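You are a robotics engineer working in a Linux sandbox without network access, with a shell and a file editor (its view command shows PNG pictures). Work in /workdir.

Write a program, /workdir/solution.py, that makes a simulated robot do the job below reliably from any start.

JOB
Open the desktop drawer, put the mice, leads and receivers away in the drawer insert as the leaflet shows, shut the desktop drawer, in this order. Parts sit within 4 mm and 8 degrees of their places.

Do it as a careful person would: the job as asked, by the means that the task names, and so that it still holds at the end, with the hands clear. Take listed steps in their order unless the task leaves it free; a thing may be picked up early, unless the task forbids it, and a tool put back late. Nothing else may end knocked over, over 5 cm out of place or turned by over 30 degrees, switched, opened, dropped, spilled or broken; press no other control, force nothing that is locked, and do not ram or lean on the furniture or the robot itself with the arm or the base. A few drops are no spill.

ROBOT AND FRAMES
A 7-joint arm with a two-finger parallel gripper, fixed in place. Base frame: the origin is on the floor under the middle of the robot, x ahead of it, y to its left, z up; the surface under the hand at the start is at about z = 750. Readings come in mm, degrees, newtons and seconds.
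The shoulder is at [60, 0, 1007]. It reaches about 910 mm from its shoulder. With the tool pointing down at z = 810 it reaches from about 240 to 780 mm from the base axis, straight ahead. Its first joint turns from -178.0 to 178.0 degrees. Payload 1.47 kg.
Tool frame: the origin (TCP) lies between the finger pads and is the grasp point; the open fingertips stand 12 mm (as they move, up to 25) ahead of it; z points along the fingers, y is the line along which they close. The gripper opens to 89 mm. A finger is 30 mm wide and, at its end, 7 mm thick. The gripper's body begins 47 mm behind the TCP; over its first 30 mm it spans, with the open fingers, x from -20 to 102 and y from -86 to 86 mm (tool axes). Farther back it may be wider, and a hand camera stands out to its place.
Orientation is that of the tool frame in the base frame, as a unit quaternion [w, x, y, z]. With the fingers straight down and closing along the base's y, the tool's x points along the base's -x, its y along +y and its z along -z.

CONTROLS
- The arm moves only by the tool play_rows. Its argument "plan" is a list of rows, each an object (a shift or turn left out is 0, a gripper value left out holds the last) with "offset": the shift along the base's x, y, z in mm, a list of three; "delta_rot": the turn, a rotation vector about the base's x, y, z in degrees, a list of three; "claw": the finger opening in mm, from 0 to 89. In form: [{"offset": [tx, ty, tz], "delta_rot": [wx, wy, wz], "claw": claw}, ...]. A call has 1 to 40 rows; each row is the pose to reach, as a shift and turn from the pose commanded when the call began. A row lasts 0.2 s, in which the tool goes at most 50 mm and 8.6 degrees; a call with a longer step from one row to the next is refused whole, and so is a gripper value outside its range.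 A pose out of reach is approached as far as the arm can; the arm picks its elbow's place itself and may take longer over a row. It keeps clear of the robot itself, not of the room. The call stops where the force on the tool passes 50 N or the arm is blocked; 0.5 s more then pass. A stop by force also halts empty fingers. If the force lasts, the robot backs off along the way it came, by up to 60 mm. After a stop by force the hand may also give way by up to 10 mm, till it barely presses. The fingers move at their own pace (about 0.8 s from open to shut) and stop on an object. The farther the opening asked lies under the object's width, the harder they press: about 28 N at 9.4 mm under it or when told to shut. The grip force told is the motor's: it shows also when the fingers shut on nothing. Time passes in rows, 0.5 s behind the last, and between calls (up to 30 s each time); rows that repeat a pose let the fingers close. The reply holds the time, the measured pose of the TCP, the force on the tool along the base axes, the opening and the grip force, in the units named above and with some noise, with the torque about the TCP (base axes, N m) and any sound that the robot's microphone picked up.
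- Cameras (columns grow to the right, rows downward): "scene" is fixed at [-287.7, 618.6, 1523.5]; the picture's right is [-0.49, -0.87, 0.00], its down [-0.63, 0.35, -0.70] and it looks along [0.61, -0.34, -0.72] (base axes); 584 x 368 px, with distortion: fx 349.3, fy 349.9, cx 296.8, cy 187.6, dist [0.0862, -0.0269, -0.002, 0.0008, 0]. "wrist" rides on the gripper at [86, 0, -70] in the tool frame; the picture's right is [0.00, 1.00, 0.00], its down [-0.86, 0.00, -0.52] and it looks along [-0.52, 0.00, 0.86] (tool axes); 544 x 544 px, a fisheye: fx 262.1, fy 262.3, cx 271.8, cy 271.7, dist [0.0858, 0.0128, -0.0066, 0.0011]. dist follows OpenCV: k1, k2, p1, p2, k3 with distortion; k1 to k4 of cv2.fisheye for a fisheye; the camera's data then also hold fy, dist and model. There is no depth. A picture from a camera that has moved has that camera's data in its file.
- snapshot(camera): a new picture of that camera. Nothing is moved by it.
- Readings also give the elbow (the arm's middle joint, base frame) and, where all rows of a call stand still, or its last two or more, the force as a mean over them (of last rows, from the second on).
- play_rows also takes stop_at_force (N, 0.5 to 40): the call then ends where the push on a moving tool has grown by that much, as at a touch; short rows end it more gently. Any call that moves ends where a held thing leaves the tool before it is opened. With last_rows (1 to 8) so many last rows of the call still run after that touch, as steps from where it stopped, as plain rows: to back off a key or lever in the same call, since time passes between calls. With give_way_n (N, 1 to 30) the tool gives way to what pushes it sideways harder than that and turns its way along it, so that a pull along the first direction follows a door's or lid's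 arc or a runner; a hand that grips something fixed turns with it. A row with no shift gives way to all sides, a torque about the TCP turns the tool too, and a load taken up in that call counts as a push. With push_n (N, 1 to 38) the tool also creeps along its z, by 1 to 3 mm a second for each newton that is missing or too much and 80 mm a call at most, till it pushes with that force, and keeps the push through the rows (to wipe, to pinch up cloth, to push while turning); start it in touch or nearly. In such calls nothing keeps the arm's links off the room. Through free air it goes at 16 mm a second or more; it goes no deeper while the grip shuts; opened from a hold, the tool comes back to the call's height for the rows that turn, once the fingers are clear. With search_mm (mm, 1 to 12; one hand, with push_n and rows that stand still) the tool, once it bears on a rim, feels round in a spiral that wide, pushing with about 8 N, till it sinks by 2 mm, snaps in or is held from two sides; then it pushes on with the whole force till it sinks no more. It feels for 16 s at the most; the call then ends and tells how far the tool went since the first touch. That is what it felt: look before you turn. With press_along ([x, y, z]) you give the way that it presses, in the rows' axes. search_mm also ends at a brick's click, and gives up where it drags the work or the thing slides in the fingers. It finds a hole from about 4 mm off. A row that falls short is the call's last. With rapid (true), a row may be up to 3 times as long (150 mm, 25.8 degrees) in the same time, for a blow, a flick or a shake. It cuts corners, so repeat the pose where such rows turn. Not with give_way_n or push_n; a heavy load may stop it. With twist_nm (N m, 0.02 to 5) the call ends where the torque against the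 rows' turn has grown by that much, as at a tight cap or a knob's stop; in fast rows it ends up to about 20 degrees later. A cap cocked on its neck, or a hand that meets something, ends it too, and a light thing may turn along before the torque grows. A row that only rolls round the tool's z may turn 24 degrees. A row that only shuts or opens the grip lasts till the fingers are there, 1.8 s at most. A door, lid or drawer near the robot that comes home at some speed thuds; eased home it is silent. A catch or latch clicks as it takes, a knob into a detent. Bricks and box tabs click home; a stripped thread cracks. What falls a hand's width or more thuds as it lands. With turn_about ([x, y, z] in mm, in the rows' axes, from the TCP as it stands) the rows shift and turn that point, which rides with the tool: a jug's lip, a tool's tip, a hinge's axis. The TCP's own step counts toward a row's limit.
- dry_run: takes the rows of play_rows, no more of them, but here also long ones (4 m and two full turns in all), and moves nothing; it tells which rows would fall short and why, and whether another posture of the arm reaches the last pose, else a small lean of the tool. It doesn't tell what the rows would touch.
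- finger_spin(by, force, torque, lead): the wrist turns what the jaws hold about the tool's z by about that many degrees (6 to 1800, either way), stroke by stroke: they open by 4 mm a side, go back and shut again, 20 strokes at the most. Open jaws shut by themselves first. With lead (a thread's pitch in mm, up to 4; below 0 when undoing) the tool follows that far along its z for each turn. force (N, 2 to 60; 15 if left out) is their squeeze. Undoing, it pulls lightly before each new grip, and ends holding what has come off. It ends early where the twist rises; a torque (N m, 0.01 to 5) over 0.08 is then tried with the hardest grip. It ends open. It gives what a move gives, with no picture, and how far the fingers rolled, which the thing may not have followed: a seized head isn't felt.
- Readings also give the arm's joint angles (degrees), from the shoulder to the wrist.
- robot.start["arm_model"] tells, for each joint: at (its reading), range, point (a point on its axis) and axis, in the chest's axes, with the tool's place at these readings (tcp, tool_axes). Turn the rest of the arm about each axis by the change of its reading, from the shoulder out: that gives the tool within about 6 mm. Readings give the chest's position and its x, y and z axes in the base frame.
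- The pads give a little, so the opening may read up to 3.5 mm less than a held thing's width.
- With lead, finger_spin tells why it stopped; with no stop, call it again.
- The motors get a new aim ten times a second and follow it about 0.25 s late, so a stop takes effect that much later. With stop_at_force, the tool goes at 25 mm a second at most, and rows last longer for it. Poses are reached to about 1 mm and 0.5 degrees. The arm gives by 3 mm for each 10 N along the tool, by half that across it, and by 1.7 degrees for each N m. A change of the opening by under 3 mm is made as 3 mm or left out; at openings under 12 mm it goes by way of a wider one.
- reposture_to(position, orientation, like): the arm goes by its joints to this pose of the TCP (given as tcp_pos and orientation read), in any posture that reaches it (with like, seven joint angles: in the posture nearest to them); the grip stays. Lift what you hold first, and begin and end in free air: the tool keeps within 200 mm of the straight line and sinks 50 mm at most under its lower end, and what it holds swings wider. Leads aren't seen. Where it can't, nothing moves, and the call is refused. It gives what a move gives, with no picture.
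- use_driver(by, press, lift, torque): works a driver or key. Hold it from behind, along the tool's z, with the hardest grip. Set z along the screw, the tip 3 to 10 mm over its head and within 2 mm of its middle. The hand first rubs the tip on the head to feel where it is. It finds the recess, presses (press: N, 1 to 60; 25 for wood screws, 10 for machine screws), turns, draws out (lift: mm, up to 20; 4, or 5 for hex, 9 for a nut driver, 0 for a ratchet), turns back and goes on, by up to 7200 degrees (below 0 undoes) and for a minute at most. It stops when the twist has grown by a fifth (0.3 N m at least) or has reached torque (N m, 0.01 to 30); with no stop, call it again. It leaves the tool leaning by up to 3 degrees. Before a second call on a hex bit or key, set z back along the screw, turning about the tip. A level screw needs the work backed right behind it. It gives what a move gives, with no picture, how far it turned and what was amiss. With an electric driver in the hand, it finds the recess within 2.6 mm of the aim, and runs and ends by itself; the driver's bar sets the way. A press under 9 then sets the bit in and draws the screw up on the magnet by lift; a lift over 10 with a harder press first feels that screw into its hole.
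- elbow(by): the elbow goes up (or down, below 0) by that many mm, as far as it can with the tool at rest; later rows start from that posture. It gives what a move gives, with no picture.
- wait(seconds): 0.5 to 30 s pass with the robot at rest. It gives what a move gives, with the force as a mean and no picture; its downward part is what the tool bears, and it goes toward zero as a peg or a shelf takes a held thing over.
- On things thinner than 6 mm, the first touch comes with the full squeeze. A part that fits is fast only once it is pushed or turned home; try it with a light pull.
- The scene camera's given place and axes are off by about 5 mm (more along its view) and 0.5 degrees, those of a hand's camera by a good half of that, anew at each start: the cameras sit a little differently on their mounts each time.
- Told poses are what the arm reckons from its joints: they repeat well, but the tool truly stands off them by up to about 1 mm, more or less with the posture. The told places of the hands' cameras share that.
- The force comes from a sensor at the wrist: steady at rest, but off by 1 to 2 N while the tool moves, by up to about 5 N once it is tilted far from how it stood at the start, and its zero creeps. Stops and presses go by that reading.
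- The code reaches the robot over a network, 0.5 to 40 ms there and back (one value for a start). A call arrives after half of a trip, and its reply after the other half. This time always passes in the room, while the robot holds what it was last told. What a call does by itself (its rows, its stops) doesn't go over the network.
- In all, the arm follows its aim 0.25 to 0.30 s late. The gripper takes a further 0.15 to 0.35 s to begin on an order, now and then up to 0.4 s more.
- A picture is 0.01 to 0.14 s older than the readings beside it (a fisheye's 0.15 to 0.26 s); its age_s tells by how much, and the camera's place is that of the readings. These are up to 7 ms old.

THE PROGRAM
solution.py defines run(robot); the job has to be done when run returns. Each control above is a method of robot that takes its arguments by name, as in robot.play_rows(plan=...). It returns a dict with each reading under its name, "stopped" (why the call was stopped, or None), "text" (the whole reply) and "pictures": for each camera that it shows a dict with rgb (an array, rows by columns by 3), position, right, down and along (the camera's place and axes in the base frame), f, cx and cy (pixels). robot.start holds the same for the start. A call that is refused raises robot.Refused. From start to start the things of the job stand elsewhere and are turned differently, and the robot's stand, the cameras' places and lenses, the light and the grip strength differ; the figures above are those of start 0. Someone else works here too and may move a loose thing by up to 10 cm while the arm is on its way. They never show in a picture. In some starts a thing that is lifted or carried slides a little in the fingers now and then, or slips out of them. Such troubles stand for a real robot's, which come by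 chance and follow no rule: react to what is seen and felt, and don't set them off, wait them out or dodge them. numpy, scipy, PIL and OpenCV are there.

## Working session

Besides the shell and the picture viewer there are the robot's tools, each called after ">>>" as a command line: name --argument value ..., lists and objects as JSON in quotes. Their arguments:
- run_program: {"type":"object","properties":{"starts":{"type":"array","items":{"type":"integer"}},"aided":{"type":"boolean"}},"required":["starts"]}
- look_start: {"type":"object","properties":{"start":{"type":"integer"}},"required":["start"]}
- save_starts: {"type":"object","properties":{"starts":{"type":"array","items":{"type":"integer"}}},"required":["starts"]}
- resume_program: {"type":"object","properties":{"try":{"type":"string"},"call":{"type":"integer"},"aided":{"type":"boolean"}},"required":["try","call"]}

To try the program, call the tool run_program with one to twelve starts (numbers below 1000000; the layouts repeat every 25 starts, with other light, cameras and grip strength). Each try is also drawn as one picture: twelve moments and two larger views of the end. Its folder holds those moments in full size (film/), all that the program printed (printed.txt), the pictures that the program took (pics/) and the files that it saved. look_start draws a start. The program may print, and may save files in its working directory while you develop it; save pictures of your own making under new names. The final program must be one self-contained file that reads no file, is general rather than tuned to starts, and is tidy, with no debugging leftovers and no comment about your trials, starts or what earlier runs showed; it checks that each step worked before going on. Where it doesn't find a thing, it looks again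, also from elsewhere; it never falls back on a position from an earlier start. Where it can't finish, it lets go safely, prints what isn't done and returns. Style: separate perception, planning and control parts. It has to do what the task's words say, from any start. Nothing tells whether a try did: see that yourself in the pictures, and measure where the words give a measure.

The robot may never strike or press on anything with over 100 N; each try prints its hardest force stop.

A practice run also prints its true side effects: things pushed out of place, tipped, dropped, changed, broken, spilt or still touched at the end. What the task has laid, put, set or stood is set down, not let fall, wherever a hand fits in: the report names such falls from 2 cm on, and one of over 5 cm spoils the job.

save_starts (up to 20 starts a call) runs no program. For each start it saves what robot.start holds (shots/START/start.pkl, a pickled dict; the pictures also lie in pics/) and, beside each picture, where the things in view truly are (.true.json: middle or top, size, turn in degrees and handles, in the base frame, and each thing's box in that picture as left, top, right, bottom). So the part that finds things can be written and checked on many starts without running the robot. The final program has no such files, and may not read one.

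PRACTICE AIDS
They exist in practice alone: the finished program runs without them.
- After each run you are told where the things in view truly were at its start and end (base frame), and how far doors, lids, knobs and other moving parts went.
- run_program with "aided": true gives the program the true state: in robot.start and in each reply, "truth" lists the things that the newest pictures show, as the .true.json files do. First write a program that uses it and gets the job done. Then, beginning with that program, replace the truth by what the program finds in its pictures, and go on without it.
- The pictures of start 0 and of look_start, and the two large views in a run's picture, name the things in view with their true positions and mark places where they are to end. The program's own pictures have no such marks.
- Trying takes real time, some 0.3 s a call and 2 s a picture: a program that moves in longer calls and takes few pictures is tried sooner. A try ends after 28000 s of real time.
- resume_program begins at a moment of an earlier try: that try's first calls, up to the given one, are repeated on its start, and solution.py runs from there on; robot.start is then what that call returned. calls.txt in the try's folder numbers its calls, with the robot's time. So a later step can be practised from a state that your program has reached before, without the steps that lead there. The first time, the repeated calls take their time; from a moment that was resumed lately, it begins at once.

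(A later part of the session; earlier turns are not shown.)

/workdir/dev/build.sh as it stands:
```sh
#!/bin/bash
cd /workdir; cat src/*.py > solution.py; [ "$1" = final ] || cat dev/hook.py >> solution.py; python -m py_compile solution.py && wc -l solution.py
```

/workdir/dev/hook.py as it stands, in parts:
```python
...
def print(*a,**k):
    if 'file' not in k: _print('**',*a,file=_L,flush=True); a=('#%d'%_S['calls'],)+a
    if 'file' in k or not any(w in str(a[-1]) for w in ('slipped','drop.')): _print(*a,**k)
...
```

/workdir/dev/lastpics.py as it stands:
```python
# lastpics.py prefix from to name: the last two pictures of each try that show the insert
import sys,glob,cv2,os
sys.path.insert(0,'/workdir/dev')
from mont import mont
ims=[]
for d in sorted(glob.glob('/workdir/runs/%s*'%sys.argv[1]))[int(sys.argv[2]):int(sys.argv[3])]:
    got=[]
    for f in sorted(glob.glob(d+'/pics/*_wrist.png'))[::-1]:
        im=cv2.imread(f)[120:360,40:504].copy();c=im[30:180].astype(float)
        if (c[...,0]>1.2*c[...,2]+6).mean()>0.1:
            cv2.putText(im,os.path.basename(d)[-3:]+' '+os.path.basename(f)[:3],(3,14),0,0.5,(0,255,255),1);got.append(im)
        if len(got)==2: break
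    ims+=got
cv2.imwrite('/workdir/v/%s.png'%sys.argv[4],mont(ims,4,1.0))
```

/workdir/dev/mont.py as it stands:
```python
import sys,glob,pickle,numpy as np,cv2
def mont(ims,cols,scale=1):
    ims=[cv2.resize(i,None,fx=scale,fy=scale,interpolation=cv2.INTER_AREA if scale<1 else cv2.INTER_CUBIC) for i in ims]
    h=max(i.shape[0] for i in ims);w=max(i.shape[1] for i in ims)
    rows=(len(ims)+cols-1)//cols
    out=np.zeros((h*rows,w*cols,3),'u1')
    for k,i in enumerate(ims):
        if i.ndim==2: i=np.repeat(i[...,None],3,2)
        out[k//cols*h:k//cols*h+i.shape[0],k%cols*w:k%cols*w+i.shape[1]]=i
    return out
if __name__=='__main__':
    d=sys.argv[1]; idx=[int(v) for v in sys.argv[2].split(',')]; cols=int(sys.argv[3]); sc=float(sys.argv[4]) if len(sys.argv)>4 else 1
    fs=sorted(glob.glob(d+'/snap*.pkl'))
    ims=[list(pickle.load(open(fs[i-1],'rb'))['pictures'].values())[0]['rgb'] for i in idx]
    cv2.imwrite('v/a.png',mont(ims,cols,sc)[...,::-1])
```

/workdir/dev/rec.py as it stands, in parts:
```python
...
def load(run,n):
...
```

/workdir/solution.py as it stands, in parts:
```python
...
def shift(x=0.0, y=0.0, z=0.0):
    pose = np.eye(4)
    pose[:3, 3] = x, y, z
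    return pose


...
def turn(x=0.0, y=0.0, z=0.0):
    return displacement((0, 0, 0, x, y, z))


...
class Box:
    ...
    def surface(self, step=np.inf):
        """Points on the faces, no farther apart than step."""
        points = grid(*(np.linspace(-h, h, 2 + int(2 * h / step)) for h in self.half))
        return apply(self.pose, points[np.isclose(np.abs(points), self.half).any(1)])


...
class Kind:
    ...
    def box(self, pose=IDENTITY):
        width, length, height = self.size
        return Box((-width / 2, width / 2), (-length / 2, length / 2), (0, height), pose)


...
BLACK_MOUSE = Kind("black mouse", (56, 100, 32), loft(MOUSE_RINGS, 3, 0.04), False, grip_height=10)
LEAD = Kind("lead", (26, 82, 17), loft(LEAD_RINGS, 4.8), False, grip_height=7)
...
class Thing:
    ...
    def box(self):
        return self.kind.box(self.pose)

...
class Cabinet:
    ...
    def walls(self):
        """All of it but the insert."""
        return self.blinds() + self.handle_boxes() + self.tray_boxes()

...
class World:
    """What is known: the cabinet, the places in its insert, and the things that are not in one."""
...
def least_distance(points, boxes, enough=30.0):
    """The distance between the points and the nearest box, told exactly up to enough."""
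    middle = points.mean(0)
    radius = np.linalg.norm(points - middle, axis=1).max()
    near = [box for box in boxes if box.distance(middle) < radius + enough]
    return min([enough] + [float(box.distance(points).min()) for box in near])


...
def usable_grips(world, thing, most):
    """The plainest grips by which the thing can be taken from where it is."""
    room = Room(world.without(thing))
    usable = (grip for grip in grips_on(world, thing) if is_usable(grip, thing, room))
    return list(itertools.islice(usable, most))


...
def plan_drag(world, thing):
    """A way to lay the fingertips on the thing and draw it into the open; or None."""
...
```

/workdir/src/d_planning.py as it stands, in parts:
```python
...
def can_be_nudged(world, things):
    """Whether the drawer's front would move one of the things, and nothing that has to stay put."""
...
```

```bash
cd /workdir && sed -n '/^#10[0-9] /,/^#151 /p' runs/059_start816/log.txt | grep -v "travel<move<lower" | sed -E 's/ j \[.*\]//; s/stopped in row.*/STOP/; s/<carry_out.*<do//' | cut -c1-190 | tail -52
```

```text
#100 t344 play<travel<move<let_go<put_into<carry_out 6 [314.7 521.5 856.6] e[-0.3 -0.3  0. ] w 66.4 g 0.2 F [-0.2, 0.1, -0.2]  
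#101 PIC 19 wrist<run cpu 76
    fit white mouse 0.94 seen 1.00 change [-0.  -0.4  0.1] err [ 0.1 -0.1  0.   0.   0.  -0. ]
== TRANSFER white mouse [-478.1 -159.6 -173.8] -> [-42.  -75.8  -0. ] place az90 lean0 cost 13.1
#102 t345 open_to<reach_for 3 [314.7 521.5 856.4] e[-0.2 -0.2 -0.2] w 70.4 g 0.0 F [0.1, 0.2, -0.2]  
#103 t352 play<travel<follow_route<change_posture<go<reach_for 32 [291.8 405.8 990.1] e[-0.3 -0.1  0.1] w 70.4 g 0.0 F [-0.6, 0.4, -0.1]  
#104 t354 play<travel<move<follow_route<change_posture<go 5 [291.8 405.9 990.1] e[-0.3  0.   0.1] w 70.4 g 0.0 F [-0.5, 0.4, -0.2]  
#105 t355 reposture<change_posture<go<reach_for<carry_out<carry_out 0 [291.9 406.1 990.5]  w 70.4 g 0.0 F [-0.1, 0.1, -0.1]  
#106 t362 play<travel<follow_route<go<reach_for<carry_out 28 [ 14.3 715.3 880.7] e[ 0.3 -0.6 -0.6] w 70.4 g 0.1 F [-0.3, 0.3, -0.2]  
#107 t363 play<travel<move<follow_route<go<reach_for 5 [ 13.9 715.8 835.9] e[-0.1 -0.1 -0.4] w 70.4 g 0.0 F [-0.6, -0.1, -0.2]  
#108 PIC 20 wrist<look_at<reach_for<carry_out<carry_out<stow_next cpu 77
    fit white mouse 0.91 seen 1.00 change [ 1.7 -0.4  0.2] err [0.4 0.5 0.  0.  0.  0.3]
#109 t365 play<travel<move<reach_for<carry_out<carry_out 5 [ 13.3 716.9 835.8] e[ 0.4 -0.5 -0.5] w 70.4 g 0.0 F [-0.2, -0.1, -0.1]  
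#110 t368 play<feel<take<carry_out<carry_out<stow_next 11 [ 13.  717.2 780.8] e[ 0.1 -0.2 -0.5] w 70.4 g 0.0 F [-0.4, -0.2, -0.5]  
#111 PIC 21 wrist<check_unmoved<take<carry_out<carry_out<stow_next cpu 77
    fit white mouse 0.62 seen 1.00 change [-0.5  1.   0.3] err [-0.1  1.4  0.   0.   0.   0.6]
#112 t369 shut_on<take 3 [ 13.2 717.3 781.6] e[ 0.3 -0.   0.4] w 56.9 g 27.6 F [-0.4, -0.2, -0.1]  
#113 t371 play<feel<creep<take<carry_out<carry_out 4 [ 13.2 717.3 796.3] e[ 0.3 -0.1 -0. ] w 56.9 g 28.0 F [-0.3, -0.1, -1.0]  
#114 t372 play<travel<move<take<carry_out<carry_out 5 [ 12.8 717.5 825.9] e[-0.1  0.1 -0.4] w 56.9 g 28.3 F [-0.5, 0.4, -1.1]  
#115 t374 keep_elbow_up<go<put_into<carry_out<carry_out<stow_next 0 [ 12.8 717.5 825.6] e[-0.1  0.1 -0.7] w 56.9 g 28.2 F [-0.4, 0.1, -0.9]  
#116 t381 play<travel<follow_route<go<put_into<carry_out 33 [364.1 451.5 890.6] e[ 0.3 -0.4  0.5] w 56.9 g 28.0 F [-0.7, 0.1, -1.0]  
#117 t383 play<travel<move<follow_route<go<put_into 5 [363.2 451.8 829.6] e[-0.6 -0.1 -0.5] w 56.9 g 28.0 F [-0.7, 0.2, -0.4]  
#118 PIC 22 wrist<put_into cpu 77
    fit_held white mouse change [-1.9 -0.  -1.   0.3  8.7 -0.3] prior err [-0.4  0.3  0.5 -0.   0.   0.1] post err [ 0.   0.2 -0.7  0.3  8.7 -0.2]
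    locate_pockets fit_insert change [-0.5 -0.7  0.   0.   0.   0.1]
#120 t388 play<feel<lower<feel_in<put_into<carry_out 18 [360.6 453.9 803.3] e[-0.5  0.   6.2] w 56.9 g 28.1 F [-0.5, 0.3, 0.5] STOP
    feel_in white mouse False probes 1 at [-0.3  0.1  3.2]
#122 t393 play<feel<lower<put_into<carry_out<carry_out 12 [368.1 447.5 809.2] e[ 0.7 -0.  12.1] w 56.9 g 27.9 F [-0.3, 0.7, 0.3] STOP
#123 t395 play<travel<move<put_into<carry_out<carry_out 10 [360.6 453.8 831.1] e[-0.5 -0.1 -0.1] w 56.9 g 27.8 F [-0.4, 0.4, -0.6]  
#124 PIC 23 wrist<put_into cpu 78
    fit_held white mouse change [-1.9 -0.1  0.1  0.3  8.6 -0.3] prior err [-0.5  0.4 -0.  -0.6 -8.8  0.3] post err [-0.   0.3 -0.  -0.3 -0.2  0. ]
    locate_pockets fit_insert change [ 1.   0.4  0.   0.   0.  -0.1]
#126 t401 play<feel<lower<feel_in<put_into<carry_out 18 [361.6 453.2 803.7] e[-0.5 -0.4  6.6] w 56.9 g 27.8 F [-0.7, 0.2, 0.5] STOP
#128 t406 play<feel<lower<feel_in<put_into<carry_out 11 [363.7 455.4 803.5] e[0.2 0.4 6.4] w 56.9 g 28.2 F [-0.5, 0.1, -0.1] STOP
#130 t410 play<feel<lower<feel_in<put_into<carry_out 10 [360.8 452.3 803.7] e[0.1 0.1 6.6] w 56.9 g 27.6 F [-0.5, -0.1, 1.0] STOP
#132 t415 play<feel<lower<feel_in<put_into<carry_out 10 [363.4 452.7 803.4] e[-0.1  0.5  6.3] w 56.9 g 28.0 F [-0.3, 0.1, 0.3] STOP
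#134 t420 play<feel<lower<feel_in<put_into<carry_out 10 [360.7 454.  803.9] e[ 0.  -1.   6.8] w 56.9 g 28.5 F [-0.5, -0.1, 0.4] STOP
    feel_in white mouse False probes 5 at [-0.7 -0.7  3.8]
#136 t424 play<feel<lower<put_into<carry_out<carry_out 12 [368.2 447.7 809.3] e[-0.2  0.5 12.2] w 56.9 g 27.6 F [-0.7, 0.7, 0.1] STOP
#137 t427 play<travel<move<put_into<carry_out<carry_out 10 [362.  453.3 830.8] e[-0.1 -0.3 -0.5] w 56.9 g 27.5 F [-0.7, 0.1, -1.1]  
#138 PIC 24 wrist<put_into cpu 78
    fit_held white mouse change [-1.9 -0.1  0.2  0.3  8.6 -0.3] prior err [-0.7 -0.2 -0.4 -0.2 -8.6  0.3] post err [-0.2 -0.4 -0.3  0.1 -0.   0. ]
    locate_pockets fit_insert change [-1.1 -0.6  0.   0.   0.  -0. ]
#140 t432 play<feel<lower<feel_in<put_into<carry_out 18 [361.5 454.  803.6] e[0.6 0.  6.5] w 56.9 g 28.2 F [-0.4, 0.0, 0.5] STOP
#142 t437 play<feel<lower<feel_in<put_into<carry_out 10 [362.3 455.5 803.6] e[-0.   0.1  6.5] w 56.9 g 27.8 F [-0.8, -0.2, 0.6] STOP
#144 t442 play<feel<lower<feel_in<put_into<carry_out 11 [359.9 452.7 803.3] e[0.4 0.1 6.2] w 56.9 g 27.8 F [-0.3, 0.4, 0.2] STOP
#146 t447 play<feel<lower<feel_in<put_into<carry_out 11 [361.9 452.5 803.5] e[-0.4 -0.1  6.4] w 56.9 g 27.7 F [-0.4, 0.0, 0.4] STOP
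#148 t451 play<feel<lower<feel_in<put_into<carry_out 10 [359.8 455.5 803.3] e[0.3 0.1 6.2] w 56.9 g 28.2 F [-0.5, 0.2, 0.3] STOP
    feel_in white mouse False probes 5 at [ 0.3 -1.4  3.2]
#150 t456 play<feel<lower<put_into<carry_out<carry_out 12 [366.9 448.  809. ] e[-0.4  0.4 11.9] w 56.9 g 27.8 F [-0.6, 0.4, 0.4] STOP
#151 t458 play<travel<move<put_into<carry_out<carry_out 10 [361.1 453.4 831.2] e[ 0.2 -0.6  0.2] w 56.9 g 28.2 F [-0.5, 0.0, -0.6]  
```

```bash
cd /workdir/dev && cat > t62.py <<'EOF'
from rec import *
import collections,time
r=load('059_start816',7);W0=r['world'];cab=replace(W0.cabinet,opened=0.0)
C=collections.Counter();rng=np.random.default_rng(0);t0=time.time()
while time.time()-t0<70:
    kind=(BLACK_MOUSE,LEAD)[rng.integers(2)]
    t=Thing(kind,cab.pose@shift(rng.uniform(-150,150),rng.uniform(-100,-13),0)@turn(z=rng.uniform(0,360)))
    if least_distance(t.box.surface(10),cab.walls())<2: continue
    W=World(cab,W0.places,[t])
    k='grip' if usable_grips(W,t,1) else 'drag' if plan_drag(W,t) else 'nudge' if can_be_nudged(W,[t]) else 'NONE'
    C[kind.name,k]+=1
print(sorted(C.items()))
EOF
python t62.py; cd /workdir; dev/build.sh final; awk 'length>110' solution.py; diff dev/final_v4.py solution.py; grep -c "DEV HOOK" solution.py
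```

```text
[(('black mouse', 'drag'), 4), (('black mouse', 'grip'), 160), (('black mouse', 'nudge'), 26), (('lead', 'grip'), 251), (('lead', 'nudge'), 9)]
2480 solution.py
1279a1280
> HANDLE_OPENING = HANDLE_THICKNESS + 20
1707a1709,1718
> def can_be_nudged(world, things):
>     """Whether the drawer's front would move one of the things, and nothing that has to stay put."""
>     cabinet = world.cabinet
>     blocking = [thing for thing in world.movable()
>                 if not cabinet.contains(thing.middle) and blocks_drawer(cabinet, thing)]
>     return (not cabinet.is_open and any(thing in blocking for thing in things)
>             and all(thing.kind is not STAND for thing in blocking)
>             and Room(world).clearance(handle_grip(cabinet), HANDLE_OPENING) > 0)
> 
> 
2239c2250
<         arm.open_to(HANDLE_THICKNESS + 20)
---
>         arm.open_to(HANDLE_OPENING)
2253c2264
<         arm.open_to(HANDLE_THICKNESS + 20)
---
>         arm.open_to(HANDLE_OPENING)
2267a2279,2280
> NUDGE = 85.0       # by so much the drawer's front moves a thing that lies under its handle
> NEARLY_SHUT = 15.0
2280c2293
<         self.last_resorts = itertools.cycle(itertools.permutations((self.drag, self.unpack_neighbour)))
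---
>         self.last_resorts = itertools.cycle(itertools.permutations((self.drag, self.unpack, self.nudge)))
2360c2373,2374
<     def unpack_neighbour(self, things):
---
>     def unpack(self, things):
>         """Have a stowed thing taken out again, if it hinders gripping one of the things."""
2365a2380,2389
>     def nudge(self, things):
>         """Ease the drawer out and in again, so that it leaves the things where fingers get at them."""
>         helps = can_be_nudged(self.world, things)
>         if helps:
>             rest = max(self.world.cabinet.opened, NEARLY_SHUT)
>             self.move_drawer(min(rest + NUDGE, DRAWER_TRAVEL))
>             self.move_drawer(rest)
>             self.survey()
>         return helps
> 
2368c2392
<         means = [self.park, self.draw_drawer_back, *next(self.last_resorts)]
---
>         means = [self.park, self.draw_drawer_back]
2371c2395,2396
<         if not any(attempt(things) for attempt in means):
---
>         if not (any(attempt(things) for attempt in means)
>                 or any(attempt(things) for attempt in next(self.last_resorts))):
0
```

```bash
cd /workdir && cp solution.py dev/final_v5.py && cp -r src dev/src_bak10 && python -c "import solution; print(solution.run)"
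```

```text
<function run at 0x7fbe4d4862a0>
```

>>> run_program --starts '[912,913,914,915,916,917,918,919,920,921,922,923]' --aided false

```text
start 912: the program ran to its end; ended at 813 s after 371 calls; force stops 0; side effects: none; picture: runs/060_start912/film.png
truly, at the start (base frame, mm): desktop drawer middle [603.0, 419.0, 780.0], slid to 0.0 (shut 0.0, open 165.0); white travel mouse middle [87.0, 565.0, 766.0], turned 157.0 degrees; white travel mouse middle [307.0, 326.0, 766.0], turned 96.0 degrees; black travel mouse middle [587.0, -27.0, 766.0], turned 110.0 degrees; black travel mouse middle [687.0, 86.0, 766.0], turned 56.0 degrees; tied lead middle [462.0, 232.0, 758.0], turned 46.0 degrees; white receiver middle [197.0, 417.0, 775.0], turned -28.0 degrees; tied lead middle [559.0, 237.0, 758.0], turned -14.0 degrees; white receiver middle [236.0, 397.0, 775.0], turned -28.0 degrees; leaflet middle [646.0, 462.0, 971.0], turned -45.0 degrees
truly, at the end (base frame, mm): desktop drawer middle [603.0, 419.0, 780.0], slid to -0.0 (shut 0.0, open 165.0); leaflet middle [646.0, 462.0, 971.0], turned -45.0 degrees; receiver stand middle [217.0, 407.0, 760.0], turned -28.0 degrees
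truly, parts that move: desktop drawer slides from 0 (shut) to 165 (open) mm: 0 at the start, 0 to 165 on the way, -0 at the end
Looking again, as the thing slipped out of the fingers.
Everything is put away and the drawer is shut.

start 913: the program ran to its end; ended at 619 s after 301 calls; force stops 0; side effects: none; picture: runs/060_start913/film.png
truly, at the start (base frame, mm): desktop drawer middle [723.0, -80.0, 780.0], slid to 0.0 (shut 0.0, open 165.0); white travel mouse middle [692.0, 265.0, 766.0], turned -118.0 degrees; white travel mouse middle [529.0, 4.0, 766.0], turned -65.0 degrees; black travel mouse middle [506.0, -331.0, 766.0], turned 119.0 degrees; black travel mouse middle [503.0, -477.0, 766.0], turned 88.0 degrees; tied lead middle [391.0, -222.0, 758.0], turned -52.0 degrees; white receiver middle [418.0, 89.0, 775.0], turned -109.0 degrees; tied lead middle [457.0, -147.0, 758.0], turned -76.0 degrees; white receiver middle [404.0, 48.0, 775.0], turned -109.0 degrees; receiver stand middle [411.0, 69.0, 760.0], turned -109.0 degrees
truly, at the end (base frame, mm): desktop drawer middle [723.0, -80.0, 780.0], slid to -0.0 (shut 0.0, open 165.0); leaflet middle [784.0, -80.0, 971.0], turned -90.0 degrees; receiver stand middle [411.0, 69.0, 760.0], turned -110.0 degrees
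truly, parts that move: desktop drawer slides from 0 (shut) to 165 (open) mm: 0 at the start, 0 to 165 on the way, -0 at the end
Looking again, as the thing slipped out of the fingers.
Everything is put away and the drawer is shut.

start 914: the program ran to its end; ended at 654 s after 308 calls; force stops 0; side effects: none; picture: runs/060_start914/film.png
truly, at the start (base frame, mm): desktop drawer middle [673.0, -80.0, 780.0], slid to 0.0 (shut 0.0, open 165.0); white travel mouse middle [513.0, 287.0, 766.0], turned 158.0 degrees; white travel mouse middle [436.0, 36.0, 766.0], turned 102.0 degrees; black travel mouse middle [514.0, -60.0, 766.0], turned 74.0 degrees; black travel mouse middle [573.0, -419.0, 766.0], turned 122.0 degrees; tied lead middle [360.0, -496.0, 758.0], turned 89.0 degrees; white receiver middle [311.0, 196.0, 775.0], turned -95.0 degrees; tied lead middle [539.0, -315.0, 758.0], turned 72.0 degrees; white receiver middle [307.0, 152.0, 775.0], turned -95.0 degrees; leaflet middle [734.0, -80.0, 971.0], turned -90.0 degrees
truly, at the end (base frame, mm): desktop drawer middle [673.0, -80.0, 780.0], slid to -0.0 (shut 0.0, open 165.0); leaflet middle [734.0, -80.0, 971.0], turned -90.0 degrees; receiver stand middle [309.0, 174.0, 760.0], turned -95.0 degrees
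truly, parts that move: desktop drawer slides from 0 (shut) to 165 (open) mm: 0 at the start, 0 to 165 on the way, -0 at the end
Looking again, as the white mouse has moved.
Everything is put away and the drawer is shut.

start 915: the program ran to its end; ended at 1020 s after 457 calls; force stops 0; side effects: none; picture: runs/060_start915/film.png
truly, at the start (base frame, mm): desktop drawer middle [723.0, -130.0, 780.0], slid to 0.0 (shut 0.0, open 165.0); white travel mouse middle [586.0, 116.0, 766.0], turned 112.0 degrees; white travel mouse middle [545.0, 284.0, 766.0], turned -108.0 degrees; black travel mouse middle [575.0, -222.0, 766.0], turned 66.0 degrees; black travel mouse middle [415.0, -426.0, 766.0], turned 26.0 degrees; tied lead middle [568.0, -29.0, 758.0], turned 172.0 degrees; white receiver middle [389.0, 141.0, 775.0], turned -123.0 degrees; tied lead middle [406.0, -101.0, 758.0], turned 67.0 degrees; white receiver middle [365.0, 104.0, 775.0], turned -123.0 degrees; leaflet middle [784.0, -134.0, 971.0], turned -88.0 degrees
truly, at the end (base frame, mm): desktop drawer middle [723.0, -130.0, 780.0], slid to 0.0 (shut 0.0, open 165.0); leaflet middle [784.0, -134.0, 971.0], turned -88.0 degrees; receiver stand middle [377.0, 122.0, 760.0], turned -123.0 degrees
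truly, parts that move: desktop drawer slides from 0 (shut) to 165 (open) mm: 0 at the start, 0 to 165 on the way, 0 at the end
Looking again, as the thing slipped out of the fingers.
Looking again, as the thing slipped out of the fingers.
Looking again, as the receiver is no longer where it was.
Everything is put away and the drawer is shut.

start 916: the program ran to its end; ended at 934 s after 419 calls; force stops 0; side effects: none; picture: runs/060_start916/film.png
truly, at the start (base frame, mm): desktop drawer middle [497.0, 525.0, 780.0], slid to 0.0 (shut 0.0, open 165.0); white travel mouse middle [184.0, 704.0, 766.0], turned 144.0 degrees; white travel mouse middle [4.0, 711.0, 766.0], turned 141.0 degrees; black travel mouse middle [425.0, 370.0, 766.0], turned -159.0 degrees; black travel mouse middle [617.0, 53.0, 766.0], turned -4.0 degrees; tied lead middle [373.0, 253.0, 758.0], turned 106.0 degrees; white receiver middle [193.0, 429.0, 775.0], turned -55.0 degrees; tied lead middle [645.0, 228.0, 758.0], turned -9.0 degrees; white receiver middle [219.0, 393.0, 775.0], turned -55.0 degrees; leaflet middle [540.0, 568.0, 971.0], turned -45.0 degrees; receiver stand middle [206.0, 411.0, 760.0], turned -55.0 degrees
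truly, at the end (base frame, mm): desktop drawer middle [497.0, 525.0, 780.0], slid to -0.0 (shut 0.0, open 165.0); receiver stand middle [206.0, 411.0, 760.0], turned -55.0 degrees; leaflet middle [540.0, 568.0, 971.0], turned -45.0 degrees
truly, parts that move: desktop drawer slides from 0 (shut) to 165 (open) mm: 0 at the start, 0 to 165 on the way, -0 at the end
Looking again, as the thing slipped out of the fingers.
Looking again, as the thing slipped out of the fingers.
Looking again, as the fingers have missed the lead.
Looking again, as the thing slipped out of the fingers.
Everything is put away and the drawer is shut.

start 917: the program ran to its end; ended at 701 s after 333 calls; force stops 0; side effects: none; picture: runs/060_start917/film.png
truly, at the start (base frame, mm): desktop drawer middle [567.0, 454.0, 780.0], slid to 0.0 (shut 0.0, open 165.0); white travel mouse middle [322.0, 353.0, 766.0], turned -164.0 degrees; white travel mouse middle [281.0, 575.0, 766.0], turned 169.0 degrees; black travel mouse middle [559.0, 64.0, 766.0], turned 13.0 degrees; black travel mouse middle [590.0, 227.0, 766.0], turned -148.0 degrees; tied lead middle [460.0, 210.0, 758.0], turned 60.0 degrees; white receiver middle [145.0, 376.0, 775.0], turned -32.0 degrees; tied lead middle [505.0, 330.0, 758.0], turned 12.0 degrees; white receiver middle [183.0, 353.0, 775.0], turned -32.0 degrees
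truly, at the end (base frame, mm): desktop drawer middle [567.0, 454.0, 780.0], slid to -0.0 (shut 0.0, open 165.0); leaflet middle [625.0, 482.0, 971.0], turned -46.0 degrees; receiver stand middle [164.0, 365.0, 760.0], turned -32.0 degrees
truly, parts that move: desktop drawer slides from 0 (shut) to 165 (open) mm: 0 at the start, 0 to 165 on the way, -0 at the end
Looking again, as the white mouse is no longer where it was.
Everything is put away and the drawer is shut.

start 918: the program ran to its end; ended at 655 s after 321 calls; force stops 0; side effects: none; picture: runs/060_start918/film.png
truly, at the start (base frame, mm): desktop drawer middle [490.0, -462.0, 780.0], slid to 0.0 (shut 0.0, open 165.0); white travel mouse middle [649.0, 34.0, 766.0], turned -138.0 degrees; white travel mouse middle [391.0, -255.0, 766.0], turned 50.0 degrees; black travel mouse middle [116.0, -372.0, 766.0], turned -175.0 degrees; black travel mouse middle [99.0, -648.0, 766.0], turned 81.0 degrees; tied lead middle [230.0, -448.0, 758.0], turned -142.0 degrees; white receiver middle [416.0, -94.0, 775.0], turned -123.0 degrees; tied lead middle [311.0, -384.0, 758.0], turned 139.0 degrees; white receiver middle [391.0, -131.0, 775.0], turned -123.0 degrees; leaflet middle [547.0, -496.0, 971.0], turned -135.0 degrees
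truly, at the end (base frame, mm): desktop drawer middle [490.0, -462.0, 780.0], slid to 0.0 (shut 0.0, open 165.0); leaflet middle [547.0, -496.0, 971.0], turned -135.0 degrees; receiver stand middle [404.0, -113.0, 760.0], turned -123.0 degrees
truly, parts that move: desktop drawer slides from 0 (shut) to 165 (open) mm: 0 at the start, 0 to 165 on the way, 0 at the end
Looking again, as the thing slipped out of the fingers.
Looking again, as the thing slipped out of the fingers.
Everything is put away and the drawer is shut.

start 919: the program ran to its end; ended at 663 s after 322 calls; force stops 0; side effects: none; picture: runs/060_start919/film.png
truly, at the start (base frame, mm): desktop drawer middle [638.0, 454.0, 780.0], slid to 0.0 (shut 0.0, open 165.0); white travel mouse middle [182.0, 561.0, 766.0], turned 153.0 degrees; white travel mouse middle [178.0, 405.0, 766.0], turned 33.0 degrees; black travel mouse middle [541.0, 270.0, 766.0], turned 120.0 degrees; black travel mouse middle [604.0, 122.0, 766.0], turned -5.0 degrees; tied lead middle [458.0, 352.0, 758.0], turned 75.0 degrees; white receiver middle [314.0, 464.0, 775.0], turned -67.0 degrees; tied lead middle [758.0, -63.0, 758.0], turned -138.0 degrees; white receiver middle [331.0, 423.0, 775.0], turned -67.0 degrees
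truly, at the end (base frame, mm): desktop drawer middle [638.0, 454.0, 780.0], slid to 0.0 (shut 0.0, open 165.0); leaflet middle [680.0, 505.0, 971.0], turned -45.0 degrees; receiver stand middle [322.0, 444.0, 760.0], turned -67.0 degrees
truly, parts that move: desktop drawer slides from 0 (shut) to 165 (open) mm: 0 at the start, 0 to 165 on the way, 0 at the end
Everything is put away and the drawer is shut.

start 920: the program ran to its end; ended at 800 s after 379 calls; force stops 0; side effects: none; picture: runs/060_start920/film.png
truly, at the start (base frame, mm): desktop drawer middle [497.0, 525.0, 780.0], slid to 0.0 (shut 0.0, open 165.0); white travel mouse middle [17.0, 518.0, 766.0], turned -70.0 degrees; white travel mouse middle [149.0, 693.0, 766.0], turned -113.0 degrees; black travel mouse middle [581.0, 13.0, 766.0], turned -75.0 degrees; black travel mouse middle [765.0, 198.0, 766.0], turned 139.0 degrees; tied lead middle [441.0, 327.0, 758.0], turned 92.0 degrees; white receiver middle [164.0, 527.0, 775.0], turned -55.0 degrees; tied lead middle [578.0, 266.0, 758.0], turned 13.0 degrees; white receiver middle [189.0, 491.0, 775.0], turned -55.0 degrees; leaflet middle [523.0, 577.0, 971.0], turned -45.0 degrees; receiver stand middle [176.0, 509.0, 760.0], turned -55.0 degrees
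truly, at the end (base frame, mm): desktop drawer middle [497.0, 525.0, 780.0], slid to -0.0 (shut 0.0, open 165.0); leaflet middle [523.0, 577.0, 971.0], turned -45.0 degrees; receiver stand middle [177.0, 510.0, 760.0], turned -54.0 degrees
truly, parts that move: desktop drawer slides from 0 (shut) to 165 (open) mm: 0 at the start, 0 to 165 on the way, -0 at the end; large binder clip handle turns from 0 (shut) to 32 (open) degrees: -0 at the start, -0 to -0 on the way, -0 at the end
Looking again, as the lead is no longer where it was.
Looking again, as the thing slipped out of the fingers.
Looking again, as the thing slipped out of the fingers.
Everything is put away and the drawer is shut.

start 921: the program ran to its end; ended at 593 s after 280 calls; force stops 0; side effects: none; picture: runs/060_start921/film.png
truly, at the start (base frame, mm): desktop drawer middle [426.0, 596.0, 780.0], slid to 0.0 (shut 0.0, open 165.0); white travel mouse middle [163.0, 645.0, 766.0], turned 6.0 degrees; white travel mouse middle [230.0, 424.0, 766.0], turned -87.0 degrees; black travel mouse middle [498.0, 305.0, 766.0], turned 173.0 degrees; black travel mouse middle [567.0, 14.0, 766.0], turned -98.0 degrees; tied lead middle [687.0, 235.0, 758.0], turned -7.0 degrees; white receiver middle [-4.0, 571.0, 775.0], turned -64.0 degrees; tied lead middle [307.0, 235.0, 758.0], turned 177.0 degrees; white receiver middle [16.0, 532.0, 775.0], turned -64.0 degrees; receiver stand middle [6.0, 552.0, 760.0], turned -64.0 degrees
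truly, at the end (base frame, mm): desktop drawer middle [426.0, 596.0, 780.0], slid to 0.0 (shut 0.0, open 165.0); leaflet middle [469.0, 639.0, 971.0], turned -45.0 degrees; receiver stand middle [6.0, 551.0, 760.0], turned -64.0 degrees
truly, parts that move: desktop drawer slides from 0 (shut) to 165 (open) mm: 0 at the start, 0 to 165 on the way, 0 at the end
Everything is put away and the drawer is shut.

start 922: the program ran to its end; ended at 621 s after 306 calls; force stops 0; side effects: none; picture: runs/060_start922/film.png
truly, at the start (base frame, mm): desktop drawer middle [673.0, 20.0, 780.0], slid to 0.0 (shut 0.0, open 165.0); white travel mouse middle [312.0, 84.0, 766.0], turned -76.0 degrees; white travel mouse middle [639.0, 454.0, 766.0], turned -123.0 degrees; black travel mouse middle [510.0, -20.0, 766.0], turned 32.0 degrees; black travel mouse middle [347.0, -348.0, 766.0], turned -24.0 degrees; tied lead middle [500.0, 113.0, 758.0], turned 100.0 degrees; white receiver middle [383.0, 330.0, 775.0], turned -110.0 degrees; tied lead middle [334.0, -34.0, 758.0], turned 94.0 degrees; white receiver middle [367.0, 289.0, 775.0], turned -110.0 degrees; leaflet middle [736.0, 33.0, 971.0], turned -90.0 degrees; receiver stand middle [375.0, 310.0, 760.0], turned -110.0 degrees
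truly, at the end (base frame, mm): desktop drawer middle [673.0, 20.0, 780.0], slid to -0.0 (shut 0.0, open 165.0); leaflet middle [736.0, 33.0, 971.0], turned -90.0 degrees; receiver stand middle [375.0, 310.0, 760.0], turned -110.0 degrees
truly, parts that move: desktop drawer slides from 0 (shut) to 165 (open) mm: 0 at the start, 0 to 165 on the way, -0 at the end
Looking again, as the thing slipped out of the fingers.
Looking again, as the thing slipped out of the fingers.
Everything is put away and the drawer is shut.

start 923: the program ran to its end; ended at 523 s after 260 calls; force stops 0; side effects: none; picture: runs/060_start923/film.png
truly, at the start (base frame, mm): desktop drawer middle [567.0, 454.0, 780.0], slid to 0.0 (shut 0.0, open 165.0); white travel mouse middle [63.0, 520.0, 766.0], turned 63.0 degrees; white travel mouse middle [279.0, 524.0, 766.0], turned 102.0 degrees; black travel mouse middle [680.0, -72.0, 766.0], turned -62.0 degrees; black travel mouse middle [535.0, 229.0, 766.0], turned -132.0 degrees; tied lead middle [424.0, 352.0, 758.0], turned 39.0 degrees; white receiver middle [173.0, 320.0, 775.0], turned -20.0 degrees; tied lead middle [519.0, 30.0, 758.0], turned 13.0 degrees; white receiver middle [215.0, 304.0, 775.0], turned -20.0 degrees; receiver stand middle [194.0, 312.0, 760.0], turned -20.0 degrees; leaflet middle [601.0, 504.0, 971.0], turned -44.0 degrees
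truly, at the end (base frame, mm): desktop drawer middle [567.0, 454.0, 780.0], slid to 0.0 (shut 0.0, open 165.0); leaflet middle [601.0, 504.0, 971.0], turned -44.0 degrees; receiver stand middle [194.0, 312.0, 760.0], turned -20.0 degrees
truly, parts that move: desktop drawer slides from 0 (shut) to 165 (open) mm: 0 at the start, 0 to 165 on the way, 0 at the end
Everything is put away and the drawer is shut.
```

```bash
cd /workdir && python dev/lastpics.py 060 0 12 l1; python dev/lastpics.py 058 0 12 l2; cmp solution.py dev/final_v5.py && echo same
```

```text
same
```

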